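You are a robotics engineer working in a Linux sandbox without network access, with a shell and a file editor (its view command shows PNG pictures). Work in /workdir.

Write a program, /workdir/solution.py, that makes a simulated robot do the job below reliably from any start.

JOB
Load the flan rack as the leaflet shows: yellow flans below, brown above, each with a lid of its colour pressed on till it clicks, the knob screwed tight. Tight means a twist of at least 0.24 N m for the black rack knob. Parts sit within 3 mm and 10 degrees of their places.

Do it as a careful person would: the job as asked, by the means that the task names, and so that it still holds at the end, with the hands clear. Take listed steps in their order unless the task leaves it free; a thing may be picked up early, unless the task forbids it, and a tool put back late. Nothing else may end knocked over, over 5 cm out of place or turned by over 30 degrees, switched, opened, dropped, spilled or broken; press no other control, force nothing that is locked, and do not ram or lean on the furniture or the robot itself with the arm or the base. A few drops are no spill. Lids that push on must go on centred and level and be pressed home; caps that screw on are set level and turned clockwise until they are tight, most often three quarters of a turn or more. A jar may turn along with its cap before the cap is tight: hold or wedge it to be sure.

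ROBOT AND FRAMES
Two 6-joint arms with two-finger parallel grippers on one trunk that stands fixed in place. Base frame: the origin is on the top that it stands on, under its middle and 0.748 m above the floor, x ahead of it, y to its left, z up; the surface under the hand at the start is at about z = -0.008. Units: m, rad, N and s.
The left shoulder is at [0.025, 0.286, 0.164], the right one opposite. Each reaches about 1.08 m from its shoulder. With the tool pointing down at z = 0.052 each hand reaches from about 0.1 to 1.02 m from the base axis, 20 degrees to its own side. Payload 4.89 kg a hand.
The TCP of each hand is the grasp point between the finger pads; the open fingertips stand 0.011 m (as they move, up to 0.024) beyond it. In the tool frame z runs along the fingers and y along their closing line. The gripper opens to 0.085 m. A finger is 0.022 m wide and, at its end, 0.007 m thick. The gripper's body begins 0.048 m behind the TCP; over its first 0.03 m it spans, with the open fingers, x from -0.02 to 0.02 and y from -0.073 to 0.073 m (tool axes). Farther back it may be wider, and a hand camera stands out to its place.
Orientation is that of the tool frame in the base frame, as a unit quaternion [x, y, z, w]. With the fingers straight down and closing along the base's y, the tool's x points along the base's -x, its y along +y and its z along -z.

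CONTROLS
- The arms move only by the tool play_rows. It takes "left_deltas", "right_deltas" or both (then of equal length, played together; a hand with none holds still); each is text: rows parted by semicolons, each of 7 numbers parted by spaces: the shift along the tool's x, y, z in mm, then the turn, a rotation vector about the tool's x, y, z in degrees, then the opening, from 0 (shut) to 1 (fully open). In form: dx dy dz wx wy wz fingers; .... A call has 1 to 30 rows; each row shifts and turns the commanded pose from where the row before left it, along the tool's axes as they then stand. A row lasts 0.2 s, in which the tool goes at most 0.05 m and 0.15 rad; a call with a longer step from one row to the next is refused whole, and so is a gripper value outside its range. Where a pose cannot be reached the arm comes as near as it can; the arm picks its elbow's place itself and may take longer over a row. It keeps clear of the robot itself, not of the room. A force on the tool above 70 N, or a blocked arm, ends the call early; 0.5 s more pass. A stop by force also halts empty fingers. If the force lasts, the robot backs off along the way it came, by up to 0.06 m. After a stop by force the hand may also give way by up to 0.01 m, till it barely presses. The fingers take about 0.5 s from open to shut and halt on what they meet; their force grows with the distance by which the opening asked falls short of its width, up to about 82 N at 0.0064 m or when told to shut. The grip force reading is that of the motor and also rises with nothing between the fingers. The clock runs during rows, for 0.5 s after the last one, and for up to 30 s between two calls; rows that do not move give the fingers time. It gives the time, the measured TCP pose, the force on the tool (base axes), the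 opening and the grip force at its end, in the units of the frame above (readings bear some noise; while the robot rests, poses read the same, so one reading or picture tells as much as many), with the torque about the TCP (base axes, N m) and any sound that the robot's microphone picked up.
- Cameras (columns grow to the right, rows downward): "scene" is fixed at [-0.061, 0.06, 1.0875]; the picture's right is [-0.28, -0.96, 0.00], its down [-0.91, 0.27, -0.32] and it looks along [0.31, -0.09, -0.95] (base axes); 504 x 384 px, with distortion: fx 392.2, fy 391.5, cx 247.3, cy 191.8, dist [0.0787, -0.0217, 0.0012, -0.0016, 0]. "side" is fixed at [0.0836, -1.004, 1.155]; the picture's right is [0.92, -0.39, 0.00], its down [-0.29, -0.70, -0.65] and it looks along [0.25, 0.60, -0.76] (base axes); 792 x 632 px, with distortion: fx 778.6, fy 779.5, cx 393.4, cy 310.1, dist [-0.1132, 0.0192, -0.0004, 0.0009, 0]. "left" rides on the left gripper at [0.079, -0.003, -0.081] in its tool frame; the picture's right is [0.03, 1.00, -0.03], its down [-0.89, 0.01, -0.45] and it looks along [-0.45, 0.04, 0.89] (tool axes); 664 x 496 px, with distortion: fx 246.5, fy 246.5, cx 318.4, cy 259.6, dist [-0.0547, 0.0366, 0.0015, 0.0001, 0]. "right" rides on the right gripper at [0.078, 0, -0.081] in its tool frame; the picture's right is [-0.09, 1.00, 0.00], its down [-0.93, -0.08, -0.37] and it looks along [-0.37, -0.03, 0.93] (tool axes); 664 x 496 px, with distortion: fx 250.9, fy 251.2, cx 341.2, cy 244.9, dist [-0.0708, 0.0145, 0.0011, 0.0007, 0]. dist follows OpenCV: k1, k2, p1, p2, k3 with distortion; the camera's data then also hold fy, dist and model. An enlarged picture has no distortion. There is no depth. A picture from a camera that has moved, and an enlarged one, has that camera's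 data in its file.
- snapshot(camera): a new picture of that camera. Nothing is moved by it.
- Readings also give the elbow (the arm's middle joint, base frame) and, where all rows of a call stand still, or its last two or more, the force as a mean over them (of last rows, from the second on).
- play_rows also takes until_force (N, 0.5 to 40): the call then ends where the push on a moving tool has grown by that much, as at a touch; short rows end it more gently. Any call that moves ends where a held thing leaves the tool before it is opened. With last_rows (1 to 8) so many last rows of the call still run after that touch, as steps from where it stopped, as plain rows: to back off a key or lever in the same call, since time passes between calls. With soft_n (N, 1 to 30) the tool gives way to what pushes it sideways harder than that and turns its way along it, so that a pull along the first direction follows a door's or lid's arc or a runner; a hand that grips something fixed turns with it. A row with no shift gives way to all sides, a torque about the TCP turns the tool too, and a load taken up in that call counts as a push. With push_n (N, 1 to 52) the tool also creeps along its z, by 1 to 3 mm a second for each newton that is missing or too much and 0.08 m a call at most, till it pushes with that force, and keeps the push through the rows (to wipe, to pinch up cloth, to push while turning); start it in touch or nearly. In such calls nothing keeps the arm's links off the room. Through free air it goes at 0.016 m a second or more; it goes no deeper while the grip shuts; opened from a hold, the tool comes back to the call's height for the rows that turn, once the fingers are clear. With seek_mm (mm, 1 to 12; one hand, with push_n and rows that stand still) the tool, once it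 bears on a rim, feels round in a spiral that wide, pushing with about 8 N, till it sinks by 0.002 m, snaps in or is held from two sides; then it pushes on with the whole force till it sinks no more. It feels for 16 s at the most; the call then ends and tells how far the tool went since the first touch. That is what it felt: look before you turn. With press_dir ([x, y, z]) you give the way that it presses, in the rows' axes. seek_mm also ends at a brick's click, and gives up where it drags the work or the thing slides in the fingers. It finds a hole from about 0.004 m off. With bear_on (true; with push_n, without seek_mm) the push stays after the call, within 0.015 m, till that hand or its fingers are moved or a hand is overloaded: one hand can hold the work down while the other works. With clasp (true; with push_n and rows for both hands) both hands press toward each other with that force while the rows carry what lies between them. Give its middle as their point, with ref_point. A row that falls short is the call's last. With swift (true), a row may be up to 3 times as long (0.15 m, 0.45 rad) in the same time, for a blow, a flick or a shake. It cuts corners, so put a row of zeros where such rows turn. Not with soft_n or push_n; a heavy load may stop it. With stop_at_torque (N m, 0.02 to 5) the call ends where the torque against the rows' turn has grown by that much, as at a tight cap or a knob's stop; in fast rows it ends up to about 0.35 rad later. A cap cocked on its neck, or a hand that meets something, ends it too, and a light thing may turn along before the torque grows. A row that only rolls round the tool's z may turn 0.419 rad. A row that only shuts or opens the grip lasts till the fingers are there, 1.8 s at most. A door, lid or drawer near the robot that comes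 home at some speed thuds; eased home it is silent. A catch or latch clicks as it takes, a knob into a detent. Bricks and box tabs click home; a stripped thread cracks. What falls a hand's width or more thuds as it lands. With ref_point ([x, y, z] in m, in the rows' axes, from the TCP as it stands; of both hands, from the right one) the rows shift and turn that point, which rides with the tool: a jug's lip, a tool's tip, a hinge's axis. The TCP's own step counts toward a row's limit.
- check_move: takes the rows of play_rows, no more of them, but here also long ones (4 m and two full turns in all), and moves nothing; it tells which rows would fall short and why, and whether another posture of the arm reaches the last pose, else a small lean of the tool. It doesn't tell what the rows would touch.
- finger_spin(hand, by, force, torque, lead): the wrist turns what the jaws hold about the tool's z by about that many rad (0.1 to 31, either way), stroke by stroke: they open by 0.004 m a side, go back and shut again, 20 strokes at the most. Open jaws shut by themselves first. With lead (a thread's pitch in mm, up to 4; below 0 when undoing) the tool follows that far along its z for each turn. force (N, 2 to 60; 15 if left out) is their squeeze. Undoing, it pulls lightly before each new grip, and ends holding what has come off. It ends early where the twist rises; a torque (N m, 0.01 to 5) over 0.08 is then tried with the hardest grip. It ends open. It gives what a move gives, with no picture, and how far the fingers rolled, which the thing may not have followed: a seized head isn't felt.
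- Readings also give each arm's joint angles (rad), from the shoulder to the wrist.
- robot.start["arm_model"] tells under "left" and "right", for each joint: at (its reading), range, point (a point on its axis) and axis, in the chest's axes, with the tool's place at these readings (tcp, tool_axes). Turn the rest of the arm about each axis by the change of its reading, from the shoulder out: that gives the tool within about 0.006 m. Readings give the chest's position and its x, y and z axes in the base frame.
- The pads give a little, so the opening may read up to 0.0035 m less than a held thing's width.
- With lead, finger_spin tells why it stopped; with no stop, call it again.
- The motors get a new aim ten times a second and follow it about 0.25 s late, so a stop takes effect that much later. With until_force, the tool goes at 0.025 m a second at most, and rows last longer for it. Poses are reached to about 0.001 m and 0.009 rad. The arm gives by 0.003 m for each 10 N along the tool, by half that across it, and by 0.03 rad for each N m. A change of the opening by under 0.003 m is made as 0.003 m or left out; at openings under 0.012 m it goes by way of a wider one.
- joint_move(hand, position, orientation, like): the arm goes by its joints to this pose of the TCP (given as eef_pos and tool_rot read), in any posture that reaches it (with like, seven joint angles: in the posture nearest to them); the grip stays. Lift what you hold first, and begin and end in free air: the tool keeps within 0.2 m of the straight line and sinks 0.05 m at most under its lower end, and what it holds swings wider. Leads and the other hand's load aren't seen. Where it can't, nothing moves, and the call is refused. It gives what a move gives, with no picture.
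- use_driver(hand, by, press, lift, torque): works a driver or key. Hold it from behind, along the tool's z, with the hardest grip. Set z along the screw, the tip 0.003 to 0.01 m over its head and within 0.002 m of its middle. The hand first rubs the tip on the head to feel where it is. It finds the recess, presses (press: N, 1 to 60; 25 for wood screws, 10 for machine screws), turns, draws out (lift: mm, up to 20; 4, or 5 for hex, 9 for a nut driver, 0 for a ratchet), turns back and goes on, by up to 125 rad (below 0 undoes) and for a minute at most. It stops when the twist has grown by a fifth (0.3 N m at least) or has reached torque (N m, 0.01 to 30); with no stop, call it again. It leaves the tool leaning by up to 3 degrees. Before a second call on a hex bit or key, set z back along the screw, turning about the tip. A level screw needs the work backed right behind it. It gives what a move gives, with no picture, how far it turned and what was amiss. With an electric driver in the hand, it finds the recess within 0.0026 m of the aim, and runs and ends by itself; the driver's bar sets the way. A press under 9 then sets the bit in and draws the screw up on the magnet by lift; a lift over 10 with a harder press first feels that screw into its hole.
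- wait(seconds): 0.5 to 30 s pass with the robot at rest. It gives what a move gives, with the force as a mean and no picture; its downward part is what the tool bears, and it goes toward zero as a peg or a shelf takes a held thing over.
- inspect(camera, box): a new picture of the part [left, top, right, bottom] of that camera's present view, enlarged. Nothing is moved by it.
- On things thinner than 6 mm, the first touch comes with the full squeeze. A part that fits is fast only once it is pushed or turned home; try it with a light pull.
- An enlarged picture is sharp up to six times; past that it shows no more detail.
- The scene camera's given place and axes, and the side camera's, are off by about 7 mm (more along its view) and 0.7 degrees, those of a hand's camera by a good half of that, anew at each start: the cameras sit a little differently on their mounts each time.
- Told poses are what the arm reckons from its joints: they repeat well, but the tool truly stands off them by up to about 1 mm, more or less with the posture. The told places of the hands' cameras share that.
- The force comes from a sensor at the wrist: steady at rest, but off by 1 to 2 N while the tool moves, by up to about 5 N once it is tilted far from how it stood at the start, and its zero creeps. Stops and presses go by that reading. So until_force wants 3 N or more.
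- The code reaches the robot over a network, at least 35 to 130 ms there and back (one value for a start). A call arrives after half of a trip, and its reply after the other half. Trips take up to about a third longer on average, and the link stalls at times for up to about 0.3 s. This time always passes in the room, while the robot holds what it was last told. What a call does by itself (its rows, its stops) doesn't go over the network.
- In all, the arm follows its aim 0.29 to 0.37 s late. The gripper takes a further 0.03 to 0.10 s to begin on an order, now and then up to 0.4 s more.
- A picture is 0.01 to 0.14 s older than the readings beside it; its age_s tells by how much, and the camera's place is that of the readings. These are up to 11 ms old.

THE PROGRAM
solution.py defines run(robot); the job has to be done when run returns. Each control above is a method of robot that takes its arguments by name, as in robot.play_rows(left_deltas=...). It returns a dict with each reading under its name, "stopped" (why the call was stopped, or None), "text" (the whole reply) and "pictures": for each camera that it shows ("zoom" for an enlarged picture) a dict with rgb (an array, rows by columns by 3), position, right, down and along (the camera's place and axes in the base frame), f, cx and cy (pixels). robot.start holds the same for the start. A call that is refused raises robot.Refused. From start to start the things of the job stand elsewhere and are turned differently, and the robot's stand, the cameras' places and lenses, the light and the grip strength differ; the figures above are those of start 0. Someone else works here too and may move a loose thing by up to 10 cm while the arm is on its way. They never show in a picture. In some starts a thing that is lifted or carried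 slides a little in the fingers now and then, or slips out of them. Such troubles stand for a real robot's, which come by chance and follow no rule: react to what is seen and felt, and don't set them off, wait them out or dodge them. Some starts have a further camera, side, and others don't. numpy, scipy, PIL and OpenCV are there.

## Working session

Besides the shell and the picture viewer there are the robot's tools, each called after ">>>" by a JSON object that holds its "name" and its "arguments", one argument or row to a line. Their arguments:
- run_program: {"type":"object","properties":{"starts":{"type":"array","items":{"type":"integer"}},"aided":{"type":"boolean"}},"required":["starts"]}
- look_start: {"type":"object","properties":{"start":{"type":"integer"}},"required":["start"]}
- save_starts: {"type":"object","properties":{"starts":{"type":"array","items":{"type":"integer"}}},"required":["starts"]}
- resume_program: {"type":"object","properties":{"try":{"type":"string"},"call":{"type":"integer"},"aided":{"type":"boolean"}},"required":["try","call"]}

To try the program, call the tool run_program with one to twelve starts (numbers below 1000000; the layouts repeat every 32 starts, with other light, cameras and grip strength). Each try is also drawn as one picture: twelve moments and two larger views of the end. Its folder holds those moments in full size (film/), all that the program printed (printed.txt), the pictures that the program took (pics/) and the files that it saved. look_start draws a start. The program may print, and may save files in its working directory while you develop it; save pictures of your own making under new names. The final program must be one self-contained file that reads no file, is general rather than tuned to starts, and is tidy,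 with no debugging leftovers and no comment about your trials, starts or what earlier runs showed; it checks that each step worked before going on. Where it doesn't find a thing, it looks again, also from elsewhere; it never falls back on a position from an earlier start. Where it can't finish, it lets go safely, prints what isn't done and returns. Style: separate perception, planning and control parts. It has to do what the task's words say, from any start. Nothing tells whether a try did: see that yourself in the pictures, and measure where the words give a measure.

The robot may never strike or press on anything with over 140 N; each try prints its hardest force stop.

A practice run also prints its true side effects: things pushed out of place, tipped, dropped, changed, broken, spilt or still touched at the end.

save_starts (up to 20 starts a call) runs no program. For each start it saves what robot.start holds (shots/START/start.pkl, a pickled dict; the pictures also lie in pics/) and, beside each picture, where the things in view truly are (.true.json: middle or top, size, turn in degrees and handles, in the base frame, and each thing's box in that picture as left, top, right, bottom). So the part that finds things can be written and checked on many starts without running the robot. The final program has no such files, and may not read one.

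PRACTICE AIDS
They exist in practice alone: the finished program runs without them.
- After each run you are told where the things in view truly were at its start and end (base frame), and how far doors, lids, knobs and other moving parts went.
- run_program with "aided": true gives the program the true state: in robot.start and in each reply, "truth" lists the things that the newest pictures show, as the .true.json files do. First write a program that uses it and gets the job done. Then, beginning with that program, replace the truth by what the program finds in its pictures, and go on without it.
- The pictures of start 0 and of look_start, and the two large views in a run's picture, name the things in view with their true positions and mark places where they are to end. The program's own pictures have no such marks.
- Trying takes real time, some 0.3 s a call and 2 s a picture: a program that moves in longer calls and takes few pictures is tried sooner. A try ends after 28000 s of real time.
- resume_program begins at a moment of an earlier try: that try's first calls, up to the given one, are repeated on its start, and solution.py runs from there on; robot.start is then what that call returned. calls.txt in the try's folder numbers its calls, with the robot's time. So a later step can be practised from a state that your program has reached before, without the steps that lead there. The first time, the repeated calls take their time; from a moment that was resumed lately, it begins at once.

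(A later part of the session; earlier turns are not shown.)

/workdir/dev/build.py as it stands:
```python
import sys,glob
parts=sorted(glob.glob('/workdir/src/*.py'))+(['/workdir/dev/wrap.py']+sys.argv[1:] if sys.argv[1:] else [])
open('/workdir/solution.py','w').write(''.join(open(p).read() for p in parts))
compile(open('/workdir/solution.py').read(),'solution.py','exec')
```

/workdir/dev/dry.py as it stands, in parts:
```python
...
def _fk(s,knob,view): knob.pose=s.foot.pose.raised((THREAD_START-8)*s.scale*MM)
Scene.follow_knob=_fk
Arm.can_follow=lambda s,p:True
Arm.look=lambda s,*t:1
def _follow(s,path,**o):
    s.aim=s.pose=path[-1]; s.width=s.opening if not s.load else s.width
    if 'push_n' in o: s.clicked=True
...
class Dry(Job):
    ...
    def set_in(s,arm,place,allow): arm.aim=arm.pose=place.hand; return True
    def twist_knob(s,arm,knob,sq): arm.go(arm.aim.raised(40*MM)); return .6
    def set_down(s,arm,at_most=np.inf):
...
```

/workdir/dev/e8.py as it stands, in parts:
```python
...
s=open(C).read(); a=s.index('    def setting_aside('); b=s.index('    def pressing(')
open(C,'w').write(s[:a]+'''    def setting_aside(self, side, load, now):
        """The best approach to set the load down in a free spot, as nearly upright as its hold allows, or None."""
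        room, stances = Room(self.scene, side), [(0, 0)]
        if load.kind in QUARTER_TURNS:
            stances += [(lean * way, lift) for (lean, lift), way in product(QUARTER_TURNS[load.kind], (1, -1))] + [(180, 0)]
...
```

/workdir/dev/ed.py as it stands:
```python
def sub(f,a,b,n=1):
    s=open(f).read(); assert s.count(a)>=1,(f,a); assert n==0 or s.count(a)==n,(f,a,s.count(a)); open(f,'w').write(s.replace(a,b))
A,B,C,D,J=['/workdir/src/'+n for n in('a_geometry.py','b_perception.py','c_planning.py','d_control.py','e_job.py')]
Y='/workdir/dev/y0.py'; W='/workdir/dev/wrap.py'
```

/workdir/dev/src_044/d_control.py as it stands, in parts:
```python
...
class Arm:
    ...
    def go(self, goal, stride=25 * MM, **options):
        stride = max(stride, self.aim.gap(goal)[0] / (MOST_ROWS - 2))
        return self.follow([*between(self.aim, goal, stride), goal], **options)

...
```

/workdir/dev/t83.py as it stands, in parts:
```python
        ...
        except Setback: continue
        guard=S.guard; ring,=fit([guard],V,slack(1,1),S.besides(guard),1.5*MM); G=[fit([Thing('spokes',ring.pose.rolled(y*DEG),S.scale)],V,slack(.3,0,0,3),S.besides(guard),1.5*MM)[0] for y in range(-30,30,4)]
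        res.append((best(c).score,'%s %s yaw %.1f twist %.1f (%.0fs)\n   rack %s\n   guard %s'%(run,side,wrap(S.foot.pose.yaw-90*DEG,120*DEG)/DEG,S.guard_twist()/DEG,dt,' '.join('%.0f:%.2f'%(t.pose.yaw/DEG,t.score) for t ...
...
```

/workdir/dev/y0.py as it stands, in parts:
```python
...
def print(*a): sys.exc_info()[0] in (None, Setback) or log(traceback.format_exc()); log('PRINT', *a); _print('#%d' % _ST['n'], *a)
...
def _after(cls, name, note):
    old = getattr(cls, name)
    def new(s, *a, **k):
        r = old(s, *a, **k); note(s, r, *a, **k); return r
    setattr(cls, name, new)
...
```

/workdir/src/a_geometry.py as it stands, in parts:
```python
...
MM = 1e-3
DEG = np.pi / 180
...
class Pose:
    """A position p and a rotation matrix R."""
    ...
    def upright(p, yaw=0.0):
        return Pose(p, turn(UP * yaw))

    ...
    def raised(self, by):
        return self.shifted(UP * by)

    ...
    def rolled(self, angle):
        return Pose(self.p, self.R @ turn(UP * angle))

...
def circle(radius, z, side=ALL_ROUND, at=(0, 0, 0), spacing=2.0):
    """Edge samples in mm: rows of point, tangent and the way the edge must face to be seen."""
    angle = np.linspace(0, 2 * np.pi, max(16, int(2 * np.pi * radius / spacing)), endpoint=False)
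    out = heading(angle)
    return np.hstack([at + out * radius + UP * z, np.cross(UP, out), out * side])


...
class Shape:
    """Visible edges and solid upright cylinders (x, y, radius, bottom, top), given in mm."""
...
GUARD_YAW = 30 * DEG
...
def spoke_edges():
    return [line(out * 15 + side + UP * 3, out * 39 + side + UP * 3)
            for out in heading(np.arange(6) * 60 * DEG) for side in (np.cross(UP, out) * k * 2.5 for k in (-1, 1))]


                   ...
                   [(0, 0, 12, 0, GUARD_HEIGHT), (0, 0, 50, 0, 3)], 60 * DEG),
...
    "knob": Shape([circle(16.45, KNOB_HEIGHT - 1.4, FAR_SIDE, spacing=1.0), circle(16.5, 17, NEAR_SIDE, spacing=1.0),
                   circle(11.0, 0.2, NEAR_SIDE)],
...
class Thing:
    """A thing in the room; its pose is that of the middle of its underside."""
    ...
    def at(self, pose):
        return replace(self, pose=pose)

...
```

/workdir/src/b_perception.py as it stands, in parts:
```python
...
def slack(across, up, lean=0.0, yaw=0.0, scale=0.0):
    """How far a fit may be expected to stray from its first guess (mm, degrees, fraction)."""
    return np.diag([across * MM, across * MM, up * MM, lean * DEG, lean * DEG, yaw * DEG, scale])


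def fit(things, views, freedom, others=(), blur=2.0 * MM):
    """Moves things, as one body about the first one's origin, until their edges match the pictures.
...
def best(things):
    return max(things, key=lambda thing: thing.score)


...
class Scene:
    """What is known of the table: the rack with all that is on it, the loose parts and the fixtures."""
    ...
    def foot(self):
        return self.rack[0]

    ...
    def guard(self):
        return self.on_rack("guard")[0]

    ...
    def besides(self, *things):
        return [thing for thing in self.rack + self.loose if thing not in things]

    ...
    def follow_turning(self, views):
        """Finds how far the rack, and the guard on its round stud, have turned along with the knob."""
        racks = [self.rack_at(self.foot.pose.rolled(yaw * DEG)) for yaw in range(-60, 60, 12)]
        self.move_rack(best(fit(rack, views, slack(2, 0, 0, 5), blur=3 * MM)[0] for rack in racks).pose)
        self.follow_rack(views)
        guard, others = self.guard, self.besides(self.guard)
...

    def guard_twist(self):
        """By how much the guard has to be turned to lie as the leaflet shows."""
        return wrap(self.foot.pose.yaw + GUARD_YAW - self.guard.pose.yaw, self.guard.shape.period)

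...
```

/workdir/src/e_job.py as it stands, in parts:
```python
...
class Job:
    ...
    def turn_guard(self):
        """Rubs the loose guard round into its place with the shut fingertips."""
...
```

```bash
cd /workdir/dev && export OMP_NUM_THREADS=1 OPENBLAS_NUM_THREADS=1 && sed -n '/^class Shape/,/^def /p' ../src/a_geometry.py | head -40; sed -n '/^def edge_hits/,/^def slack/p' ../src/b_perception.py; python - <<'E'
from ed import *
sub(A,'''    "knob": Shape([circle(16.45''','''    "spokes": Shape(spoke_edges(), period=60 * DEG),
    "knob": Shape([circle(16.45''')
sub(B,'''        guesses = [guard.at(guard.pose.rolled(yaw * DEG)) for yaw in range(-30, 30, 6)]
        found = best(fit([guess], views, slack(1, 1, 0, 4), others, 1.5 * MM)[0] for guess in guesses)
        if found.score > self.LEAST_SCORE:
            guard.pose = Pose.upright(guard.pose.p, found.pose.yaw)
''','''        ring, = fit([guard], views, slack(1, 1), others, 1.5 * MM)
        guesses = [Thing("spokes", ring.pose.rolled(yaw * DEG), self.scale) for yaw in range(-30, 30, 4)]
        spokes = best(fit([guess], views, slack(0.3, 0, 0, 3), others, 1.5 * MM)[0] for guess in guesses)
        guard.pose = Pose.upright(guard.pose.p, spokes.pose.yaw)
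''')
sub('t83.py',"G=[fit([guard.at(guard.pose.rolled(y*DEG))],V,slack(1,1,0,4),S.besides(guard),1.5*MM)[0] for y in range(-30,30,6)]",
 "ring,=fit([guard],V,slack(1,1),S.besides(guard),1.5*MM); G=[fit([Thing('spokes',ring.pose.rolled(y*DEG),S.scale)],V,slack(.3,0,0,3),S.besides(guard),1.5*MM)[0] for y in range(-30,30,4)]")
E
(python t83.py 044_start{2033,2035,2036,2037,2039,2040} > o1.txt 2>&1 & python t83.py 044_start{2041,2042,2043,2044,2045,2046} > o2.txt 2>&1; wait); cat o1.txt o2.txt | grep -v "   rack"
```

```text
class Shape:
    """Visible edges and solid upright cylinders (x, y, radius, bottom, top), given in mm."""

    def __init__(self, edges, solids=(), period=0.0):
        rows = np.vstack(edges)
        self.points, self.tangents, self.facing = rows[:, :3] * MM, rows[:, 3:6], rows[:, 6:]
        self.solids = np.array(solids, float).reshape(-1, 5) * MM
        self.period = period

    @cached_property
    def surface(self):
        """Points on the tops and sides of the solids."""
        return np.vstack([circle(r, z, at=(x, y, 0), spacing=4)[:, :3] * MM
                          for x, y, radius, bottom, top in self.solids / MM
                          for r, z in [*product([radius], np.arange(top, bottom, -8)),
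                                       *product(np.arange(2, radius, 10), [top])]])


CUP_CIRCLE = 44.4
FOOT_TOP, TIER_SEAT, POST_SHOULDER, THREAD_START, POST_TOP = 11.3, 11.55, 113.7, 145.0, 148.6
CUP_FLOOR, CUP_RIM, TIER_HEIGHT = 3.9, 12.6, 54.0
FLAN_HEIGHT, LID_HEIGHT, LID_OVERLAP = 41.4, 11.5, 7.5
GUARD_RING, GUARD_THICKNESS, GUARD_HEIGHT, KNOB_HEIGHT = 45.0, 3.0, 17.3, 28.5
GUARD_YAW = 30 * DEG
TRAY_FLOOR, TRAY_RIM = 6.0, 12.5
CUPS = heading(THIRDS) * CUP_CIRCLE


def post_edges():
def edge_hits(view, thing, others, reach):
    """The picture's edges near the thing's visible ones.

    For each visible edge sample: how it moves across the sight line as the thing shifts, turns and
    grows, and the offsets and strengths of the picture's edges along that way. Also the pixel's size.
    """
    shape, pose = thing.shape_from(view.camera.p), thing.pose
    points, tangents = pose.outward(shape.points * thing.scale), shape.tangents @ pose.R.T
    rays = points - view.camera.p
    pixel = np.linalg.norm(rays.mean(0)) / view.focal[0]
    seen = ((rays @ pose.R * shape.facing).sum(1) <= 0) & view.sees(points, thing, others)
    if seen.sum() < 8:
        return None
    points, tangents, normals = points[seen], tangents[seen], unit(np.cross(rays, tangents))[seen]
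    step = max(0.7 * pixel, 0.1 * MM)
    offsets = np.arange(-int(reach / step) - 4, int(reach / step) + 5) * step
    probes = points[:, None] + normals[:, None] * offsets[:, None]
    profile = np.mean([sample(view.tones, view.project(probes + tangents[:, None] * k * step))
                       for k in (-2, 0, 2)], 0)
    slope = np.linalg.norm(gaussian_filter1d(profile, 1.0, axis=1, order=1), axis=2)
    before, here, after = slope[:, :-2], slope[:, 1:-1], slope[:, 2:]
    peak = (here > before) & (here >= after)
    between = peak * 0.5 * (after - before) / np.maximum(2 * here - before - after, 1e-9)
    strength = peak * here ** 2 / (here ** 2 + 0.02 ** 2) * np.sqrt(here / (slope.max(1, keepdims=True) + 1e-9))
    arms = points - pose.p
    motion = np.column_stack([normals, np.cross(arms, normals), (arms * normals).sum(1)])
    return motion, offsets[1:-1] + between * step, strength, pixel


def slack(across, up, lean=0.0, yaw=0.0, scale=0.0):
044_start2033 left yaw 41.1 twist 0.3 (8s)
   guard -28:0.19 -24:0.22 -20:0.23 -14:0.21 -11:0.21 -10:0.22 -9:0.22 -0:0.56 -0:0.56 0:0.56 11:0.22 11:0.22 16:0.22 18:0.23 26:0.22
044_start2035 left yaw 51.1 twist 1.9 (8s)
   guard -29:0.25 -24:0.28 -20:0.28 -17:0.28 -11:0.29 -11:0.28 -10:0.29 0:0.58 0:0.58 0:0.58 11:0.25 14:0.24 17:0.29 21:0.26 27:0.29
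044_start2036 right yaw 21.7 twist -1.0 (8s)
   guard -31:0.13 -26:0.14 -16:0.19 -12:0.17 -10:0.19 -9:0.20 -0:0.50 0:0.51 0:0.50 0:0.50 9:0.20 10:0.19 16:0.19 17:0.19 20:0.21
044_start2037 right yaw 5.4 twist 1.2 (8s)
   guard -34:0.19 -29:0.19 -20:0.18 -13:0.20 -10:0.23 -10:0.23 -0:0.50 -0:0.50 0:0.50 0:0.50 11:0.22 11:0.22 15:0.23 20:0.22 22:0.23
044_start2039 right yaw 27.9 twist 0.4 (8s)
   guard -29:0.14 -24:0.18 -18:0.20 -15:0.21 -11:0.18 -10:0.19 -0:0.40 0:0.40 0:0.40 0:0.40 10:0.19 11:0.19 15:0.22 16:0.22 24:0.18
044_start2040 right yaw 21.6 twist 0.8 (8s)
   guard -31:0.22 -24:0.24 -20:0.22 -16:0.23 -12:0.22 -11:0.22 -9:0.23 0:0.46 0:0.45 0:0.45 11:0.21 13:0.23 15:0.24 19:0.25 24:0.21
044_start2041 right yaw 44.4 twist 1.0 (9s)
   guard -31:0.22 -26:0.17 -22:0.20 -17:0.21 -11:0.18 -10:0.19 -0:0.46 0:0.46 0:0.46 0:0.46 11:0.23 11:0.22 17:0.22 19:0.21 27:0.17
044_start2042 left yaw 20.7 twist -0.9 (8s)
   guard -29:0.19 -23:0.21 -18:0.25 -14:0.25 -11:0.23 -10:0.25 -0:0.57 -0:0.57 -0:0.57 0:0.57 10:0.22 11:0.21 14:0.24 18:0.24 26:0.18
044_start2043 right yaw 48.1 twist -1.0 (8s)
   guard -30:0.23 -24:0.22 -21:0.24 -17:0.25 -12:0.24 -9:0.26 -0:0.45 -0:0.46 -0:0.46 9:0.23 10:0.22 13:0.21 16:0.24 20:0.24 29:0.22
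044_start2044 right yaw 49.5 twist -2.2 (8s)
   guard -29:0.22 -25:0.27 -23:0.24 -17:0.31 -12:0.25 -10:0.22 -0:0.47 -0:0.47 0:0.47 11:0.24 12:0.23 13:0.26 15:0.27 22:0.22 26:0.25
044_start2045 right yaw 11.8 twist -0.9 (8s)
   guard -33:0.29 -27:0.25 -20:0.26 -15:0.24 -13:0.26 -9:0.27 -9:0.27 0:0.44 0:0.44 0:0.43 10:0.26 15:0.32 16:0.28 20:0.29 24:0.28
044_start2046 left yaw 37.8 twist -1.2 (8s)
   guard -28:0.28 -25:0.26 -19:0.31 -17:0.30 -13:0.29 -10:0.27 -9:0.28 0:0.50 0:0.50 0:0.50 11:0.26 12:0.27 17:0.25 22:0.27 28:0.27
```

```bash
cd /workdir/dev && export OMP_NUM_THREADS=1 OPENBLAS_NUM_THREADS=1 && python - <<'E'
from ed import *
sub('dry.py',"def twist_knob(s,arm,knob,sq): arm.go(arm.aim.raised(40*MM)); return .6","def twist_knob(s,arm): return .6")
sub('dry.py',"Scene.follow_knob=_fk\n","""Scene.follow_knob=_fk
def _ft(s,views):
    s.n=getattr(s,'n',0)+1; s.guard.pose=Pose.upright(s.guard.pose.p,s.foot.pose.yaw+GUARD_YAW+(20*DEG if s.n==2 else 0))
Scene.follow_turning=_ft
""")
E
cat > y5.py <<'E'

# dev drill: the guard is rubbed askew before the knob is run down
_screw = Job.screw_knob
def _askew(s, knob):
    if not _ST.get('askew'):
        _ST['askew'] = True; g = s.scene.guard; was = g.pose
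        rng = np.random.default_rng(int(abs(g.pose.p[0]) * 1e6)); d = rng.uniform(12, 28) * rng.choice([-1, 1])
        g.pose = was.rolled(d * DEG); print('drill: guard by %.0f' % -d)
        try: s.turn_guard()
        finally: g.pose = was
    _screw(s, knob)
Job.screw_knob = _askew
_after(Job, 'screw_down', lambda s, r, k: print('screwed down: twist %.2f guard %.1f foot %.0f' % (s.twist, s.scene.guard_twist() / DEG, s.scene.foot.pose.yaw / DEG)))
E
(timeout 500 python dry.py foot 100 101 102 103 104 105 > o1.txt 2>&1 & timeout 500 python dry.py foot 106 107 108 109 110 111 > o2.txt 2>&1; wait); cat o1.txt o2.txt; cd ..; python dev/build.py dev/y0.py dev/y5.py
```

```text
100 foot (227.0 96.7 -1.0 y67.3 l0.0) 18 views 5 35s OK
101 foot (306.2 -33.1 -0.7 y91.6 l0.0) 18 views 5 33s OK
102 foot (192.7 58.0 -4.8 y32.6 l0.0) 18 views 3 49s Setback: the yellow lid cannot go onto the rack as it is held |   aside yellow lid (320.0 20.0 -4.8 y-0.0 l0.0) | The rack is loaded and the knob is tight.
103 foot (223.1 -15.9 -6.8 y46.5 l0.0) 18 views 5 40s OK
104 foot (336.8 -0.3 -0.4 y26.5 l0.0) 18 views 5 41s OK
105 foot (269.5 123.7 -0.8 y29.2 l0.0) 18 views 5 32s OK
106 foot (187.1 22.5 -1.4 y-44.9 l0.0) 18 views 4 35s OK
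107 foot (182.2 54.4 -9.2 y-37.1 l0.0) 18 views 4 39s OK
108 foot (229.3 49.3 -2.7 y-54.6 l0.0) 18 views 5 31s OK
109 foot (214.3 106.8 -4.4 y-35.7 l0.0) 18 views 5 35s OK
110 foot (336.1 -8.1 -6.3 y136.2 l0.0) 18 views 5 42s OK
111 foot (326.4 34.7 -1.1 y9.9 l0.0) 18 views 5 39s OK
```

>>> {"name": "run_program", "arguments": {
  "starts": [2047,2048,2049,2050,2051,2052,2053,2054]
}}

```text
start 2047: the program ran to its end; ended at 1162 s after 542 calls; force stops 0; side effects: none; picture: runs/049_start2047/film.png
truly, at the start (base frame, m): rack foot middle [0.23, 0.025, 0.07], turned -5.0 degrees; three-cup tier middle [0.548, 0.317, 0.021], turned -83.0 degrees; three-cup tier middle [0.564, -0.305, 0.021], turned -81.0 degrees; egg flan middle [0.362, 0.33, 0.02], turned 121.0 degrees; egg flan middle [0.234, 0.278, 0.02], turned 164.0 degrees; egg flan middle [0.239, 0.17, 0.02], turned 119.0 degrees; coffee flan middle [0.363, 0.251, 0.02], turned -121.0 degrees; coffee flan middle [0.328, 0.172, 0.02], turned 34.0 degrees; coffee flan middle [0.248, 0.343, 0.02], turned 173.0 degrees; spoked lid guard middle [0.424, 0.083, 0.002], turned -94.0 degrees; yellow flan lid middle [0.215, -0.233, 0.004], turned -161.0 degrees; yellow flan lid middle [0.315, -0.161, 0.004], turned 82.0 degrees; yellow flan lid middle [0.208, -0.164, 0.004], turned 68.0 degrees; brown flan lid middle [0.342, -0.322, 0.004], turned 149.0 degrees; brown flan lid middle [0.248, -0.345, 0.007], turned 89.0 degrees; brown flan lid middle [0.332, -0.247, 0.004], turned 129.0 degrees
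truly, at the end (base frame, m): rack foot middle [0.23, 0.025, 0.07], turned -5.0 degrees; three-cup tier middle [0.24, 0.018, 0.033], turned -125.0 degrees; three-cup tier middle [0.24, 0.018, 0.088], turned -125.0 degrees; egg flan middle [0.189, 0.005, 0.03], turned 21.0 degrees; egg flan middle [0.235, 0.07, 0.03], turned -175.0 degrees; egg flan middle [0.269, -0.001, 0.03], turned 59.0 degrees; coffee flan middle [0.189, 0.006, 0.086], turned -122.0 degrees; coffee flan middle [0.234, 0.07, 0.086], turned -27.0 degrees; coffee flan middle [0.268, -0.001, 0.086], turned 174.0 degrees; spoked lid guard middle [0.23, 0.025, 0.125], turned -69.0 degrees; yellow flan lid middle [0.235, 0.07, 0.05], turned -81.0 degrees; yellow flan lid middle [0.189, 0.005, 0.05], turned -158.0 degrees; yellow flan lid middle [0.269, -0.001, 0.05], turned 68.0 degrees; brown flan lid middle [0.268, -0.001, 0.105], turned 149.0 degrees; brown flan lid middle [0.234, 0.07, 0.105], turned 89.0 degrees; brown flan lid middle [0.189, 0.006, 0.105], turned 149.0 degrees
#313 Setback: the guard does not lie between the fingers
#403 drill: guard by -17
#463 screwed down: twist 0.48 guard 13.9 foot 83
#540 screwed down: twist 0.53 guard 3.4 foot 85
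#542 The rack is loaded and the knob is tight.

start 2048: the program ran to its end; ended at 1191 s after 537 calls; force stops 0; side effects: none; picture: runs/049_start2048/film.png
truly, at the start (base frame, m): rack foot middle [0.203, -0.091, 0.068], turned 105.0 degrees; three-cup tier middle [0.462, 0.255, 0.02], turned -86.0 degrees; three-cup tier middle [0.574, -0.408, 0.02], turned -52.0 degrees; egg flan middle [0.205, 0.262, 0.019], turned 29.0 degrees; egg flan middle [0.281, 0.122, 0.019], turned -82.0 degrees; egg flan middle [0.28, 0.024, 0.019], turned 142.0 degrees; coffee flan middle [0.295, 0.266, 0.019], turned 0.0 degrees; coffee flan middle [0.186, 0.176, 0.019], turned -45.0 degrees; coffee flan middle [0.186, 0.075, 0.019], turned 97.0 degrees; spoked lid guard middle [0.412, -0.04, 0.001], turned -81.0 degrees; yellow flan lid middle [0.289, -0.437, 0.004], turned -125.0 degrees; yellow flan lid middle [0.372, -0.404, 0.004], turned 75.0 degrees; yellow flan lid middle [0.244, -0.24, 0.004], turned -85.0 degrees; brown flan lid middle [0.33, -0.338, 0.004], turned -141.0 degrees; brown flan lid middle [0.163, -0.299, -0.002], turned -7.0 degrees; brown flan lid middle [0.319, -0.259, 0.004], turned 110.0 degrees
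truly, at the end (base frame, m): rack foot middle [0.204, -0.089, 0.068], turned 99.0 degrees; three-cup tier middle [0.211, -0.097, 0.031], turned -142.0 degrees; three-cup tier middle [0.208, -0.078, 0.086], turned -21.0 degrees; egg flan middle [0.232, -0.124, 0.029], turned -1.0 degrees; egg flan middle [0.16, -0.095, 0.029], turned 132.0 degrees; egg flan middle [0.221, -0.046, 0.029], turned -174.0 degrees; coffee flan middle [0.22, -0.046, 0.084], turned -55.0 degrees; coffee flan middle [0.233, -0.123, 0.084], turned -60.0 degrees; coffee flan middle [0.16, -0.095, 0.084], turned 93.0 degrees; spoked lid guard middle [0.203, -0.089, 0.123], turned -81.0 degrees; yellow flan lid middle [0.221, -0.046, 0.048], turned -131.0 degrees; yellow flan lid middle [0.16, -0.095, 0.048], turned -111.0 degrees; yellow flan lid middle [0.232, -0.124, 0.048], turned -91.0 degrees; brown flan lid middle [0.233, -0.123, 0.103], turned 143.0 degrees; brown flan lid middle [0.22, -0.046, 0.103], turned -2.0 degrees; brown flan lid middle [0.16, -0.095, 0.103], turned 105.0 degrees
#229 Setback: the brown flan does not sit in its seat
#391 drill: guard by 25
#454 screwed down: twist 0.52 guard -26.6 foot 70
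#535 screwed down: twist 0.65 guard -1.6 foot 68
#537 The rack is loaded and the knob is tight.

start 2049: the program ran to its end; ended at 1206 s after 533 calls; force stops 0; side effects: none; picture: runs/049_start2049/film.png
truly, at the start (base frame, m): rack foot middle [0.313, -0.019, 0.065], turned -79.0 degrees; three-cup tier middle [0.491, 0.304, 0.018], turned -79.0 degrees; three-cup tier middle [0.576, -0.296, 0.018], turned -82.0 degrees; egg flan middle [0.349, 0.234, 0.017], turned -72.0 degrees; egg flan middle [0.255, 0.217, 0.017], turned -163.0 degrees; egg flan middle [0.294, 0.134, 0.017], turned 118.0 degrees; coffee flan middle [0.234, 0.296, 0.017], turned -33.0 degrees; coffee flan middle [0.325, 0.328, 0.017], turned 47.0 degrees; coffee flan middle [0.382, 0.155, 0.017], turned 105.0 degrees; spoked lid guard middle [0.468, 0.059, -0.001], turned -67.0 degrees; yellow flan lid middle [0.414, -0.25, 0.002], turned -158.0 degrees; yellow flan lid middle [0.43, -0.33, 0.002], turned 99.0 degrees; yellow flan lid middle [0.341, -0.352, 0.002], turned -47.0 degrees; brown flan lid middle [0.287, -0.204, 0.002], turned -78.0 degrees; brown flan lid middle [0.312, -0.279, 0.002], turned 46.0 degrees; brown flan lid middle [0.364, -0.185, 0.002], turned 55.0 degrees
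truly, at the end (base frame, m): rack foot middle [0.312, -0.019, 0.065], turned -79.0 degrees; three-cup tier middle [0.324, -0.017, 0.03], turned -80.0 degrees; three-cup tier middle [0.323, -0.017, 0.084], turned -79.0 degrees; egg flan middle [0.298, -0.061, 0.027], turned -82.0 degrees; egg flan middle [0.357, -0.011, 0.027], turned -43.0 degrees; egg flan middle [0.284, 0.015, 0.027], turned -122.0 degrees; coffee flan middle [0.356, -0.011, 0.081], turned -33.0 degrees; coffee flan middle [0.298, -0.062, 0.081], turned -11.0 degrees; coffee flan middle [0.283, 0.014, 0.081], turned 97.0 degrees; spoked lid guard middle [0.312, -0.02, 0.12], turned -78.0 degrees; yellow flan lid middle [0.284, 0.015, 0.046], turned -28.0 degrees; yellow flan lid middle [0.298, -0.061, 0.046], turned 29.0 degrees; yellow flan lid middle [0.357, -0.011, 0.046], turned -47.0 degrees; brown flan lid middle [0.298, -0.062, 0.1], turned -7.0 degrees; brown flan lid middle [0.283, 0.014, 0.1], turned 47.0 degrees; brown flan lid middle [0.356, -0.011, 0.1], turned 55.0 degrees
#380 drill: guard by 24
#451 screwed down: twist 0.50 guard -24.2 foot 11
#531 screwed down: twist 0.55 guard -1.4 foot 11
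#533 The rack is loaded and the knob is tight.

start 2050: the program ran to its end; ended at 1131 s after 507 calls; force stops 0; side effects: none; picture: runs/049_start2050/film.png
truly, at the start (base frame, m): rack foot middle [0.268, -0.108, 0.073], turned -3.0 degrees; three-cup tier middle [0.58, 0.148, 0.025], turned -167.0 degrees; three-cup tier middle [0.467, -0.438, 0.025], turned -112.0 degrees; egg flan middle [0.368, 0.042, 0.024], turned -70.0 degrees; egg flan middle [0.305, 0.106, 0.024], turned -132.0 degrees; egg flan middle [0.27, 0.049, 0.024], turned 115.0 degrees; coffee flan middle [0.395, 0.213, 0.024], turned 125.0 degrees; coffee flan middle [0.28, 0.23, 0.024], turned -39.0 degrees; coffee flan middle [0.378, 0.136, 0.024], turned 10.0 degrees; spoked lid guard middle [0.455, -0.071, 0.006], turned -100.0 degrees; yellow flan lid middle [0.305, -0.449, 0.009], turned 134.0 degrees; yellow flan lid middle [0.223, -0.364, 0.009], turned -101.0 degrees; yellow flan lid middle [0.31, -0.29, 0.009], turned -58.0 degrees; brown flan lid middle [0.205, -0.471, 0.009], turned 4.0 degrees; brown flan lid middle [0.297, -0.379, 0.009], turned 114.0 degrees; brown flan lid middle [0.212, -0.264, 0.009], turned 51.0 degrees
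truly, at the end (base frame, m): rack foot middle [0.267, -0.108, 0.073], turned -3.0 degrees; three-cup tier middle [0.277, -0.115, 0.092], turned -123.0 degrees; three-cup tier middle [0.276, -0.115, 0.037], turned -123.0 degrees; egg flan middle [0.305, -0.134, 0.034], turned -130.0 degrees; egg flan middle [0.226, -0.129, 0.034], turned -11.0 degrees; egg flan middle [0.269, -0.063, 0.034], turned -105.0 degrees; coffee flan middle [0.306, -0.134, 0.09], turned 64.0 degrees; coffee flan middle [0.27, -0.063, 0.09], turned -37.0 degrees; coffee flan middle [0.227, -0.129, 0.09], turned 10.0 degrees; spoked lid guard middle [0.268, -0.108, 0.129], turned -120.0 degrees; yellow flan lid middle [0.269, -0.063, 0.053], turned -126.0 degrees; yellow flan lid middle [0.305, -0.134, 0.053], turned -101.0 degrees; yellow flan lid middle [0.226, -0.129, 0.053], turned 92.0 degrees; brown flan lid middle [0.27, -0.063, 0.109], turned 54.0 degrees; brown flan lid middle [0.227, -0.129, 0.109], turned 113.0 degrees; brown flan lid middle [0.306, -0.134, 0.109], turned 50.0 degrees
#358 drill: guard by 28
#426 screwed down: twist 0.50 guard -28.1 foot -33
#505 screwed down: twist 0.50 guard -2.5 foot -33
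#507 The rack is loaded and the knob is tight.

start 2051: the program ran to its end; ended at 1628 s after 747 calls; force stops 0; side effects: none; picture: runs/049_start2051/film.png
truly, at the start (base frame, m): rack foot middle [0.285, -0.063, 0.073], turned -78.0 degrees; three-cup tier middle [0.558, 0.229, 0.026], turned -65.0 degrees; three-cup tier middle [0.529, -0.455, 0.026], turned 112.0 degrees; egg flan middle [0.241, 0.058, 0.025], turned -101.0 degrees; egg flan middle [0.252, 0.151, 0.025], turned -14.0 degrees; egg flan middle [0.351, 0.241, 0.025], turned -80.0 degrees; coffee flan middle [0.255, 0.228, 0.025], turned 162.0 degrees; coffee flan middle [0.32, 0.153, 0.025], turned 176.0 degrees; coffee flan middle [0.353, 0.064, 0.025], turned -48.0 degrees; spoked lid guard middle [0.448, -0.016, 0.008], turned -102.0 degrees; yellow flan lid middle [0.327, -0.435, 0.011], turned 75.0 degrees; yellow flan lid middle [0.287, -0.342, 0.011], turned -152.0 degrees; yellow flan lid middle [0.319, -0.238, 0.011], turned 109.0 degrees; brown flan lid middle [0.392, -0.369, 0.011], turned 99.0 degrees; brown flan lid middle [0.194, -0.415, 0.005], turned -107.0 degrees; brown flan lid middle [0.218, -0.291, 0.011], turned -170.0 degrees
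truly, at the end (base frame, m): rack foot middle [0.284, -0.064, 0.073], turned -77.0 degrees; three-cup tier middle [0.296, -0.062, 0.037], turned -77.0 degrees; three-cup tier middle [0.281, -0.075, 0.091], turned 162.0 degrees; egg flan middle [0.328, -0.054, 0.035], turned -110.0 degrees; egg flan middle [0.256, -0.032, 0.035], turned -174.0 degrees; egg flan middle [0.273, -0.106, 0.035], turned -160.0 degrees; coffee flan middle [0.256, -0.032, 0.088], turned -175.0 degrees; coffee flan middle [0.327, -0.055, 0.088], turned 176.0 degrees; coffee flan middle [0.271, -0.106, 0.088], turned -79.0 degrees; spoked lid guard middle [0.284, -0.064, 0.126], turned -75.0 degrees; yellow flan lid middle [0.273, -0.106, 0.053], turned 76.0 degrees; yellow flan lid middle [0.328, -0.054, 0.053], turned -152.0 degrees; yellow flan lid middle [0.256, -0.032, 0.053], turned -141.0 degrees; brown flan lid middle [0.256, -0.032, 0.107], turned 159.0 degrees; brown flan lid middle [0.327, -0.055, 0.107], turned -107.0 degrees; brown flan lid middle [0.271, -0.106, 0.107], turned -140.0 degrees
#215 Setback: the tier slipped out of the fingers
#317 Setback: the brown flan slipped out of the fingers
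#377 Setback: the brown flan slipped out of the fingers
#598 drill: guard by 23
#666 screwed down: twist 0.48 guard -23.8 foot 12
#745 screwed down: twist 0.53 guard -2.6 foot 12
#747 The rack is loaded and the knob is tight.

start 2052: the program ran to its end; ended at 1172 s after 531 calls; force stops 0; side effects: none; picture: runs/049_start2052/film.png
truly, at the start (base frame, m): rack foot middle [0.3, 0.075, 0.073], turned -101.0 degrees; three-cup tier middle [0.581, 0.32, 0.026], turned -33.0 degrees; three-cup tier middle [0.46, -0.326, 0.026], turned -68.0 degrees; egg flan middle [0.364, 0.186, 0.025], turned 28.0 degrees; egg flan middle [0.324, 0.281, 0.025], turned -117.0 degrees; egg flan middle [0.422, 0.27, 0.025], turned -151.0 degrees; coffee flan middle [0.317, 0.397, 0.025], turned -99.0 degrees; coffee flan middle [0.275, 0.243, 0.025], turned 81.0 degrees; coffee flan middle [0.41, 0.372, 0.025], turned 140.0 degrees; spoked lid guard middle [0.437, 0.046, 0.007], turned 73.0 degrees; yellow flan lid middle [0.303, -0.123, 0.01], turned -27.0 degrees; yellow flan lid middle [0.311, -0.193, 0.01], turned 116.0 degrees; yellow flan lid middle [0.278, -0.289, 0.01], turned 21.0 degrees; brown flan lid middle [0.17, -0.279, 0.01], turned -170.0 degrees; brown flan lid middle [0.22, -0.158, 0.01], turned -54.0 degrees; brown flan lid middle [0.213, -0.088, 0.01], turned 0.0 degrees
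truly, at the end (base frame, m): rack foot middle [0.299, 0.076, 0.073], turned -100.0 degrees; three-cup tier middle [0.294, 0.085, 0.092], turned 20.0 degrees; three-cup tier middle [0.31, 0.074, 0.037], turned -99.0 degrees; egg flan middle [0.343, 0.068, 0.035], turned 39.0 degrees; egg flan middle [0.283, 0.117, 0.035], turned 83.0 degrees; egg flan middle [0.271, 0.042, 0.035], turned 89.0 degrees; coffee flan middle [0.269, 0.041, 0.089], turned -100.0 degrees; coffee flan middle [0.283, 0.117, 0.089], turned 131.0 degrees; coffee flan middle [0.342, 0.067, 0.089], turned 119.0 degrees; spoked lid guard middle [0.298, 0.076, 0.127], turned 79.0 degrees; yellow flan lid middle [0.283, 0.117, 0.054], turned 13.0 degrees; yellow flan lid middle [0.271, 0.042, 0.054], turned 6.0 degrees; yellow flan lid middle [0.343, 0.068, 0.054], turned 20.0 degrees; brown flan lid middle [0.269, 0.041, 0.108], turned -172.0 degrees; brown flan lid middle [0.283, 0.117, 0.108], turned -102.0 degrees; brown flan lid middle [0.342, 0.067, 0.108], turned 10.0 degrees
#391 drill: guard by -12
#452 screwed down: twist 0.72 guard 12.9 foot 109
#529 screwed down: twist 0.49 guard 0.5 foot 110
#531 The rack is loaded and the knob is tight.

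start 2053: the program ran to its end; ended at 1493 s after 708 calls; force stops 0; side effects: none; picture: runs/049_start2053/film.png
truly, at the start (base frame, m): rack foot middle [0.233, -0.017, 0.074], turned -172.0 degrees; three-cup tier middle [0.487, 0.332, 0.027], turned 31.0 degrees; three-cup tier middle [0.588, -0.326, 0.027], turned -107.0 degrees; egg flan middle [0.32, 0.292, 0.026], turned -100.0 degrees; egg flan middle [0.329, 0.19, 0.026], turned -85.0 degrees; egg flan middle [0.315, 0.108, 0.026], turned -5.0 degrees; coffee flan middle [0.218, 0.314, 0.026], turned 152.0 degrees; coffee flan middle [0.251, 0.235, 0.026], turned 10.0 degrees; coffee flan middle [0.2, 0.156, 0.026], turned -168.0 degrees; spoked lid guard middle [0.429, 0.095, 0.008], turned -82.0 degrees; yellow flan lid middle [0.207, -0.247, 0.005], turned -52.0 degrees; yellow flan lid middle [0.301, -0.275, 0.011], turned 175.0 degrees; yellow flan lid middle [0.375, -0.256, 0.011], turned 171.0 degrees; brown flan lid middle [0.34, -0.364, 0.011], turned -93.0 degrees; brown flan lid middle [0.289, -0.17, 0.011], turned -93.0 degrees; brown flan lid middle [0.355, -0.147, 0.011], turned -7.0 degrees
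truly, at the end (base frame, m): rack foot middle [0.233, -0.016, 0.074], turned -173.0 degrees; three-cup tier middle [0.242, -0.009, 0.038], turned -53.0 degrees; three-cup tier middle [0.241, -0.009, 0.092], turned -51.0 degrees; egg flan middle [0.239, -0.059, 0.036], turned -161.0 degrees; egg flan middle [0.192, 0.002, 0.036], turned 154.0 degrees; egg flan middle [0.269, 0.011, 0.036], turned 4.0 degrees; coffee flan middle [0.191, 0.0, 0.09], turned 155.0 degrees; coffee flan middle [0.239, -0.06, 0.09], turned -11.0 degrees; coffee flan middle [0.267, 0.012, 0.09], turned -169.0 degrees; spoked lid guard middle [0.232, -0.016, 0.128], turned -56.0 degrees; yellow flan lid middle [0.269, 0.011, 0.055], turned -53.0 degrees; yellow flan lid middle [0.192, 0.002, 0.055], turned 36.0 degrees; yellow flan lid middle [0.239, -0.059, 0.055], turned 89.0 degrees; brown flan lid middle [0.267, 0.012, 0.108], turned -92.0 degrees; brown flan lid middle [0.191, 0.0, 0.108], turned -98.0 degrees; brown flan lid middle [0.239, -0.06, 0.108], turned -6.0 degrees
#263 Setback: the brown flan slipped out of the fingers
#446 drill: guard by -27
#625 screwed down: twist 0.61 guard 25.5 foot 36
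#706 screwed down: twist 0.54 guard 4.3 foot 39
#708 The rack is loaded and the knob is tight.

start 2054: the program ran to its end; ended at 2297 s after 970 calls; force stops 0; side effects: none; picture: runs/049_start2054/film.png
truly, at the start (base frame, m): rack foot middle [0.26, 0.011, 0.071], turned -104.0 degrees; three-cup tier middle [0.565, 0.237, 0.023], turned 121.0 degrees; three-cup tier middle [0.383, -0.336, 0.023], turned 23.0 degrees; egg flan middle [0.297, 0.345, 0.023], turned -81.0 degrees; egg flan middle [0.305, 0.266, 0.023], turned -24.0 degrees; egg flan middle [0.356, 0.165, 0.023], turned 28.0 degrees; coffee flan middle [0.396, 0.226, 0.023], turned 18.0 degrees; coffee flan middle [0.411, 0.298, 0.023], turned -134.0 degrees; coffee flan middle [0.23, 0.156, 0.026], turned -165.0 degrees; spoked lid guard middle [0.43, 0.067, 0.005], turned -113.0 degrees; yellow flan lid middle [0.131, -0.295, 0.008], turned 171.0 degrees; yellow flan lid middle [0.238, -0.23, 0.008], turned 157.0 degrees; yellow flan lid middle [0.157, -0.226, 0.008], turned 35.0 degrees; brown flan lid middle [0.211, -0.313, 0.008], turned -169.0 degrees; brown flan lid middle [0.267, -0.145, 0.008], turned 36.0 degrees; brown flan lid middle [0.179, -0.099, 0.008], turned 165.0 degrees
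truly, at the end (base frame, m): rack foot middle [0.262, 0.015, 0.071], turned -173.0 degrees; three-cup tier middle [0.251, 0.019, 0.089], turned 67.0 degrees; three-cup tier middle [0.271, 0.022, 0.035], turned -53.0 degrees; egg flan middle [0.298, 0.042, 0.032], turned 43.0 degrees; egg flan middle [0.267, -0.029, 0.032], turned -83.0 degrees; egg flan middle [0.22, 0.033, 0.032], turned -161.0 degrees; coffee flan middle [0.267, -0.03, 0.087], turned -52.0 degrees; coffee flan middle [0.297, 0.041, 0.087], turned 165.0 degrees; coffee flan middle [0.221, 0.032, 0.087], turned 128.0 degrees; spoked lid guard middle [0.262, 0.016, 0.125], turned 47.0 degrees; yellow flan lid middle [0.22, 0.033, 0.051], turned -28.0 degrees; yellow flan lid middle [0.267, -0.029, 0.051], turned 88.0 degrees; yellow flan lid middle [0.298, 0.042, 0.051], turned 29.0 degrees; brown flan lid middle [0.267, -0.03, 0.106], turned 122.0 degrees; brown flan lid middle [0.221, 0.032, 0.106], turned -23.0 degrees; brown flan lid middle [0.297, 0.041, 0.106], turned 97.0 degrees
#249 Setback: the brown flan is not where it was
#438 drill: guard by -20
#510 screwed down: twist 0.68 guard 18.8 foot 102
#565 Setback: the fingers did not come to bear on the foot
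#629 Setback: the fingers did not come to bear on the foot
#693 Setback: the fingers did not come to bear on the foot
#757 Setback: the fingers did not come to bear on the foot
#821 Setback: the fingers did not come to bear on the foot
#886 Setback: the fingers did not come to bear on the foot
#967 Setback: the right arm finds no clear way
#968 While withdrawing: the right arm finds no clear way
#970 Not done: knob not fastened; guard askew
```

```bash
cd /workdir && sed -n '/screwed down: twist 0.68/,/#6[0-9][0-9]/p' runs/049_start2054/dev.txt | grep -v "^ *[0-9]* *      [R ] " | cut -c1-190 | head -120
```

```text
PRINT screwed down: twist 0.68 guard 18.8 foot 102
    hold right (275.8 -53.1 32.5 y-78.0 t48.0) cl 7.7 cost -22.4
    hold left (311.8 57.9 32.5 y42.0 t48.0) cl 8.0 cost -21.0
#512 t1148  left=16 (370.3 379.6 280.5 y-0.2 t0.2) F [ 0.2 -0.3  0.9] T [0.04 0.04 0.01] w50.3 g0  
#514 t1153  right=21 (285.5 -100.3 83.2 y-78.1 t48.1) F [2.6 0.4 0. ] T [0.02 0.31 0.35] w0.0 g73  
#515 t1157  right=15 until_force=5 (276.1 -53.0 40.2 y-78.1 t48.1) F [ 2.5  0.  -0.2] T [0.04 0.32 0.32] w0.0 g73  
#516 t1159  right=8 until_force=4 (275.9 -53.3 31.7 y-78.1 t48.2) F [2.8 0.4 0.8] T [0.04 0.34 0.34] w0.0 g82 STOP<row 8 (right hand): touch ~> 
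#517 t1162  right=12 push_n=30 press_dir=[-0.75  0.    0.67] bear_on=True (275.9 -53.7 31.3 y-78.1 t49.1) F [-1.4 -1.8 32. ] T [0.24 0.53 0.41] w0.0 g82  
#519 t1167  left=16 (262.0 12.5 209.9 y-63.3 t0.4) F [0.4 0.3 1.1] T [-0.04  0.07  0.  ] w50.3 g0  
#520 t1169  left=9 until_force=5 (261.9 12.5 170.2 y-63.3 t0.4) F [0.1 0.  1.2] T [0.   0.03 0.02] w50.3 g0  
#521 t1172  left=1 (262.2 12.6 170.6 y-63.3 t0.4) F [-2.1  2.1  6.7] T [ 0.58 -0.41  0.04] w34.0 g88  
#522 t1176  left=16 (260.4 11.7 170.5 y-15.5 t0.3) F [-4.6 -1.5  4.4] T [ 0.03  0.   -0.01] w34.0 g89  
    twist -0.01
#523 t1177  left=1 (260.2 11.7 170.5 y-15.4 t0.3) F [ 0.7 -0.2  0.8] T [0.02 0.12 0.  ] w50.0 g0  
#524 t1179  left=3 (261.6 12.0 209.7 y-15.4 t0.3) F [0.1 0.4 0.5] T [-0.06  0.03 -0.01] w50.0 g0  
#526 t1182  left=12 (262.5 12.8 210.3 y-63.5 t0.3) F [-0.1 -0.2  0.6] T [ 0.03 -0.01  0.01] w50.0 g0  
#527 t1185  left=9 until_force=5 (262.6 12.4 171.0 y-63.3 t0.3) F [0.4 0.5 1.3] T [-0.07  0.06  0.02] w50.0 g0  
#528 t1187  left=1 (260.9 11.8 171.6 y-63.3 t0.5) F [-4.5 -5.3  3. ] T [-0.21  0.13  0.02] w34.8 g88  
#529 t1191  left=16 (261.2 11.8 171.8 y-15.3 t0.4) F [-3.7 -1.5  2.9] T [-0.27 -0.12  0.01] w34.8 g88  
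    twist 0.01
#530 t1193  left=1 (260.9 11.9 171.9 y-15.3 t0.4) F [0.4 0.2 1.2] T [-0.03  0.06  0.01] w50.3 g0  
#531 t1194  left=3 (262.6 12.9 210.9 y-15.3 t0.1) F [ 0.3 -0.1  0.3] T [ 0.02  0.05 -0.01] w50.3 g0  
#533 t1197  left=11 (262.5 12.2 210.3 y-63.1 t0.0) F [ 0.2 -0.2  1.2] T [0.04 0.03 0.02] w50.3 g0  
#534 t1200  left=9 until_force=5 (262.6 12.0 170.3 y-63.1 t0.0) F [0.2 0.1 1.2] T [-0.02  0.04  0.04] w50.3 g0  
#535 t1202  left=1 (261.0 11.6 170.8 y-63.2 t0.2) F [-4.4 -2.   3.4] T [0.01 0.   0.03] w34.0 g88  
#536 t1206  left=16 (261.1 11.6 170.9 y-15.3 t0.2) F [-3.6 -2.5  3.2] T [0.06 0.08 0.  ] w34.0 g88  
    twist 0.00
#537 t1208  left=1 (261.0 11.6 171.0 y-15.3 t0.2) F [0.6 0.1 1. ] T [0.   0.1  0.02] w50.0 g0  
#538 t1209  left=3 (262.4 12.2 210.3 y-15.3 t0.2) F [0.2 0.  0.9] T [-0.01  0.04  0.  ] w50.0 g0  
#539 t1210  right=2 (275.4 -53.5 39.5 y-78.0 t48.1) F [ 2.6  0.1 -0.4] T [0.06 0.34 0.34] w0.0 g73  
#540 t1212  right=4 (286.3 -100.2 83.1 y-78.0 t48.2) F [ 2.4  0.3 -0.7] T [0.08 0.34 0.29] w0.0 g73  
#542 t1217  right=21 (369.7 -379.0 281.5 y0.2 t0.3) F [-0.9 -0.3 -2.2] T [ 0.07 -0.13  0.01] w0.0 g73  
#544 t1220  left=7 (219.2 28.6 204.7 y-20.0 t0.2) F [ 0.7 -0.3  0.8] T [0.04 0.11 0.  ] w0.0 g73  
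#545 t1223  left=12 until_force=3 (219.0 28.3 155.1 y-20.0 t0.2) F [0.1 0.1 1.8] T [-0.01  0.03  0.03] w0.0 g73  
#546 t1227  left=17 until_force=3 (219.1 28.3 144.1 y-20.0 t0.2) F [ 0.2 -0.1  2.3] T [0.   0.04 0.02] w0.0 g82 STOP<row 15 (left hand): touch ~> 
#547 t1231  left=15 push_n=3 (215.6 13.1 144.2 y-1.3 t0.2) F [0.4 0.7 1.6] T [-0.06  0.05 -0.01] w0.0 g82  
#548 t1232  left=4 (215.9 13.1 203.3 y-1.3 t0.2) F [ 0.2 -0.1  0.5] T [ 0.01  0.03 -0.02] w0.0 g73  
#550 t1236  left=13 (262.6 11.9 209.6 y-63.6 t0.3) F [-0.6  0.1  1.2] T [-0.02 -0.08  0.  ] w50.0 g0  
#551 t1239  left=9 until_force=5 (262.6 11.7 170.1 y-63.6 t0.3) F [0.3 0.  1. ] T [0.   0.06 0.01] w50.0 g1  
#552 t1254 finger_spin hand=left by=31 force=15 torque=0.05 lead=1.25 (261.3 12.0 170.2 y-176.1 t0.5) F [0.4 0.  1.5] T [0.   0.08 0.01] w48.8 g0 STOP<the twist at the wrist rose to the torq
#553 t1256  left=3 (261.4 12.2 210.3 y-176.1 t0.5) F [ 0.4 -0.1  0.6] T [0.01 0.06 0.  ] w48.8 g0  
#555 t1259  left=11 (262.2 12.1 209.8 y-133.8 t0.2) F [ 0.1 -0.1  0.6] T [ 0.    0.04 -0.01] w48.8 g0  
#556 pic 120 left f775
#558 t1264  left=20 (262.1 12.1 210.2 y-13.6 t0.2) F [0.2 0.1 0.8] T [-0.01  0.03  0.01] w48.8 g0  
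#559 pic 121 left f774
    rack (261.4 12.9 -3.5 y44.8 l0.0) 0.49
    guard twist 18.9
    on thread [-0.07 -0.75  0.55] 0.77
    knob over guard 0.6
    hold right (324.8 -4.3 33.1 y-15.2 t44.0) cl 6.9 cost -16.7
    hold left (324.8 -4.3 33.1 y-15.2 t44.0) cl 6.9 cost -13.6
#561 t1279  left=16 (370.4 379.7 279.5 y0.0 t0.2) F [ 0.3 -0.1  1. ] T [0.02 0.06 0.01] w48.8 g0  
#563 t1283  right=16 (368.7 -15.6 86.3 y-15.2 t43.9) F [-1.8  0.1  0.1] T [ 0.   -0.2  -0.01] w0.0 g73  
#564 t1285  right=14 until_force=5 (351.8 -11.3 69.3 y-15.2 t44.0) F [-1.5 -0.2  1.4] T [ 0.   -0.21  0.01] w0.0 g81 STOP<row 7 (right hand): touch ~> 
#565 t1286  right=2 (368.8 -16.0 86.5 y-15.2 t43.9) F [-2.3  0.9 -0.3] T [-0.08 -0.19  0.07] w0.0 g72  
PRINT Setback: the fingers did not come to bear on the foot
#567 t1290  right=14 (393.8 -301.4 311.8 y-0.1 t10.1) F [-1.7 -0.1 -1.6] T [ 0.02 -0.2   0.01] w85.1 g0  
#568 pic 122 right f268
#570 t1295  right=18 (401.9 -273.4 282.7 y89.9 t19.9) F [-2.6 -1.4 -1.2] T [ 0.12 -0.38  0.11] w85.1 g0  
#571 pic 123 right f268
#573 t1300  right=16 (359.6 -181.2 272.4 y164.9 t9.9) F [-0.5 -1.3 -2. ] T [ 0.19 -0.12  0.04] w85.1 g0  
#574 pic 124 right f268
#576 t1306  right=26 (304.6 -101.9 248.3 y20.2 t-10.0) F [-0.1 -1.1 -2. ] T [ 0.18 -0.05  0.03] w85.1 g0  
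#577 pic 125 right f268
#579 t1312  right=22 (346.1 -85.8 262.4 y-80.0 t20.0) F [ 0.5 -0.3 -2.1] T [0.14 0.11 0.04] w85.1 g0  
#580 pic 126 right f268
#582 t1316  right=18 (370.0 -380.3 280.4 y-0.1 t0.3) F [-1.1 -0.1 -1.8] T [ 0.   -0.15  0.01] w85.1 g0  
#584 t1319  left=8 (393.2 296.7 306.0 y-0.1 t10.0) F [0.5 0.4 1.1] T [-0.05  0.08  0.02] w84.7 g0  
#585 pic 127 left f264
#587 t1324  left=18 (397.7 273.6 276.7 y-89.9 t20.0) F [-1.3  0.5  1.8] T [-0.18 -0.14 -0.02] w84.7 g0  
#588 pic 128 left f264
#590 t1328  left=16 (358.2 186.0 265.9 y-164.9 t9.9) F [-0.3  0.6  0.9] T [-0.08  0.01 -0.01] w84.7 g0  
#591 pic 129 left f264
#593 t1334  left=26 (305.2 96.2 243.9 y-20.1 t-9.9) F [0.1 0.3 0.5] T [-0.03  0.04 -0.01] w84.7 g0  
#594 pic 130 left f264
#596 t1340  left=22 (350.8 84.8 256.4 y79.7 t20.2) F [0.8 0.  0.2] T [ 0.    0.09 -0.06] w84.7 g0  
#597 pic 131 left f264
  RACK (261.7 12.5 -3.5 y-135.1 l0.0) 0.12
#599 t1374  left=13 (239.4 -5.0 258.3 y59.9 t-20.0) F [-0.9  0.8  1.1] T [-0.14 -0.06 -0.04] w84.7 g0  
#600 pic 132 left f609
```

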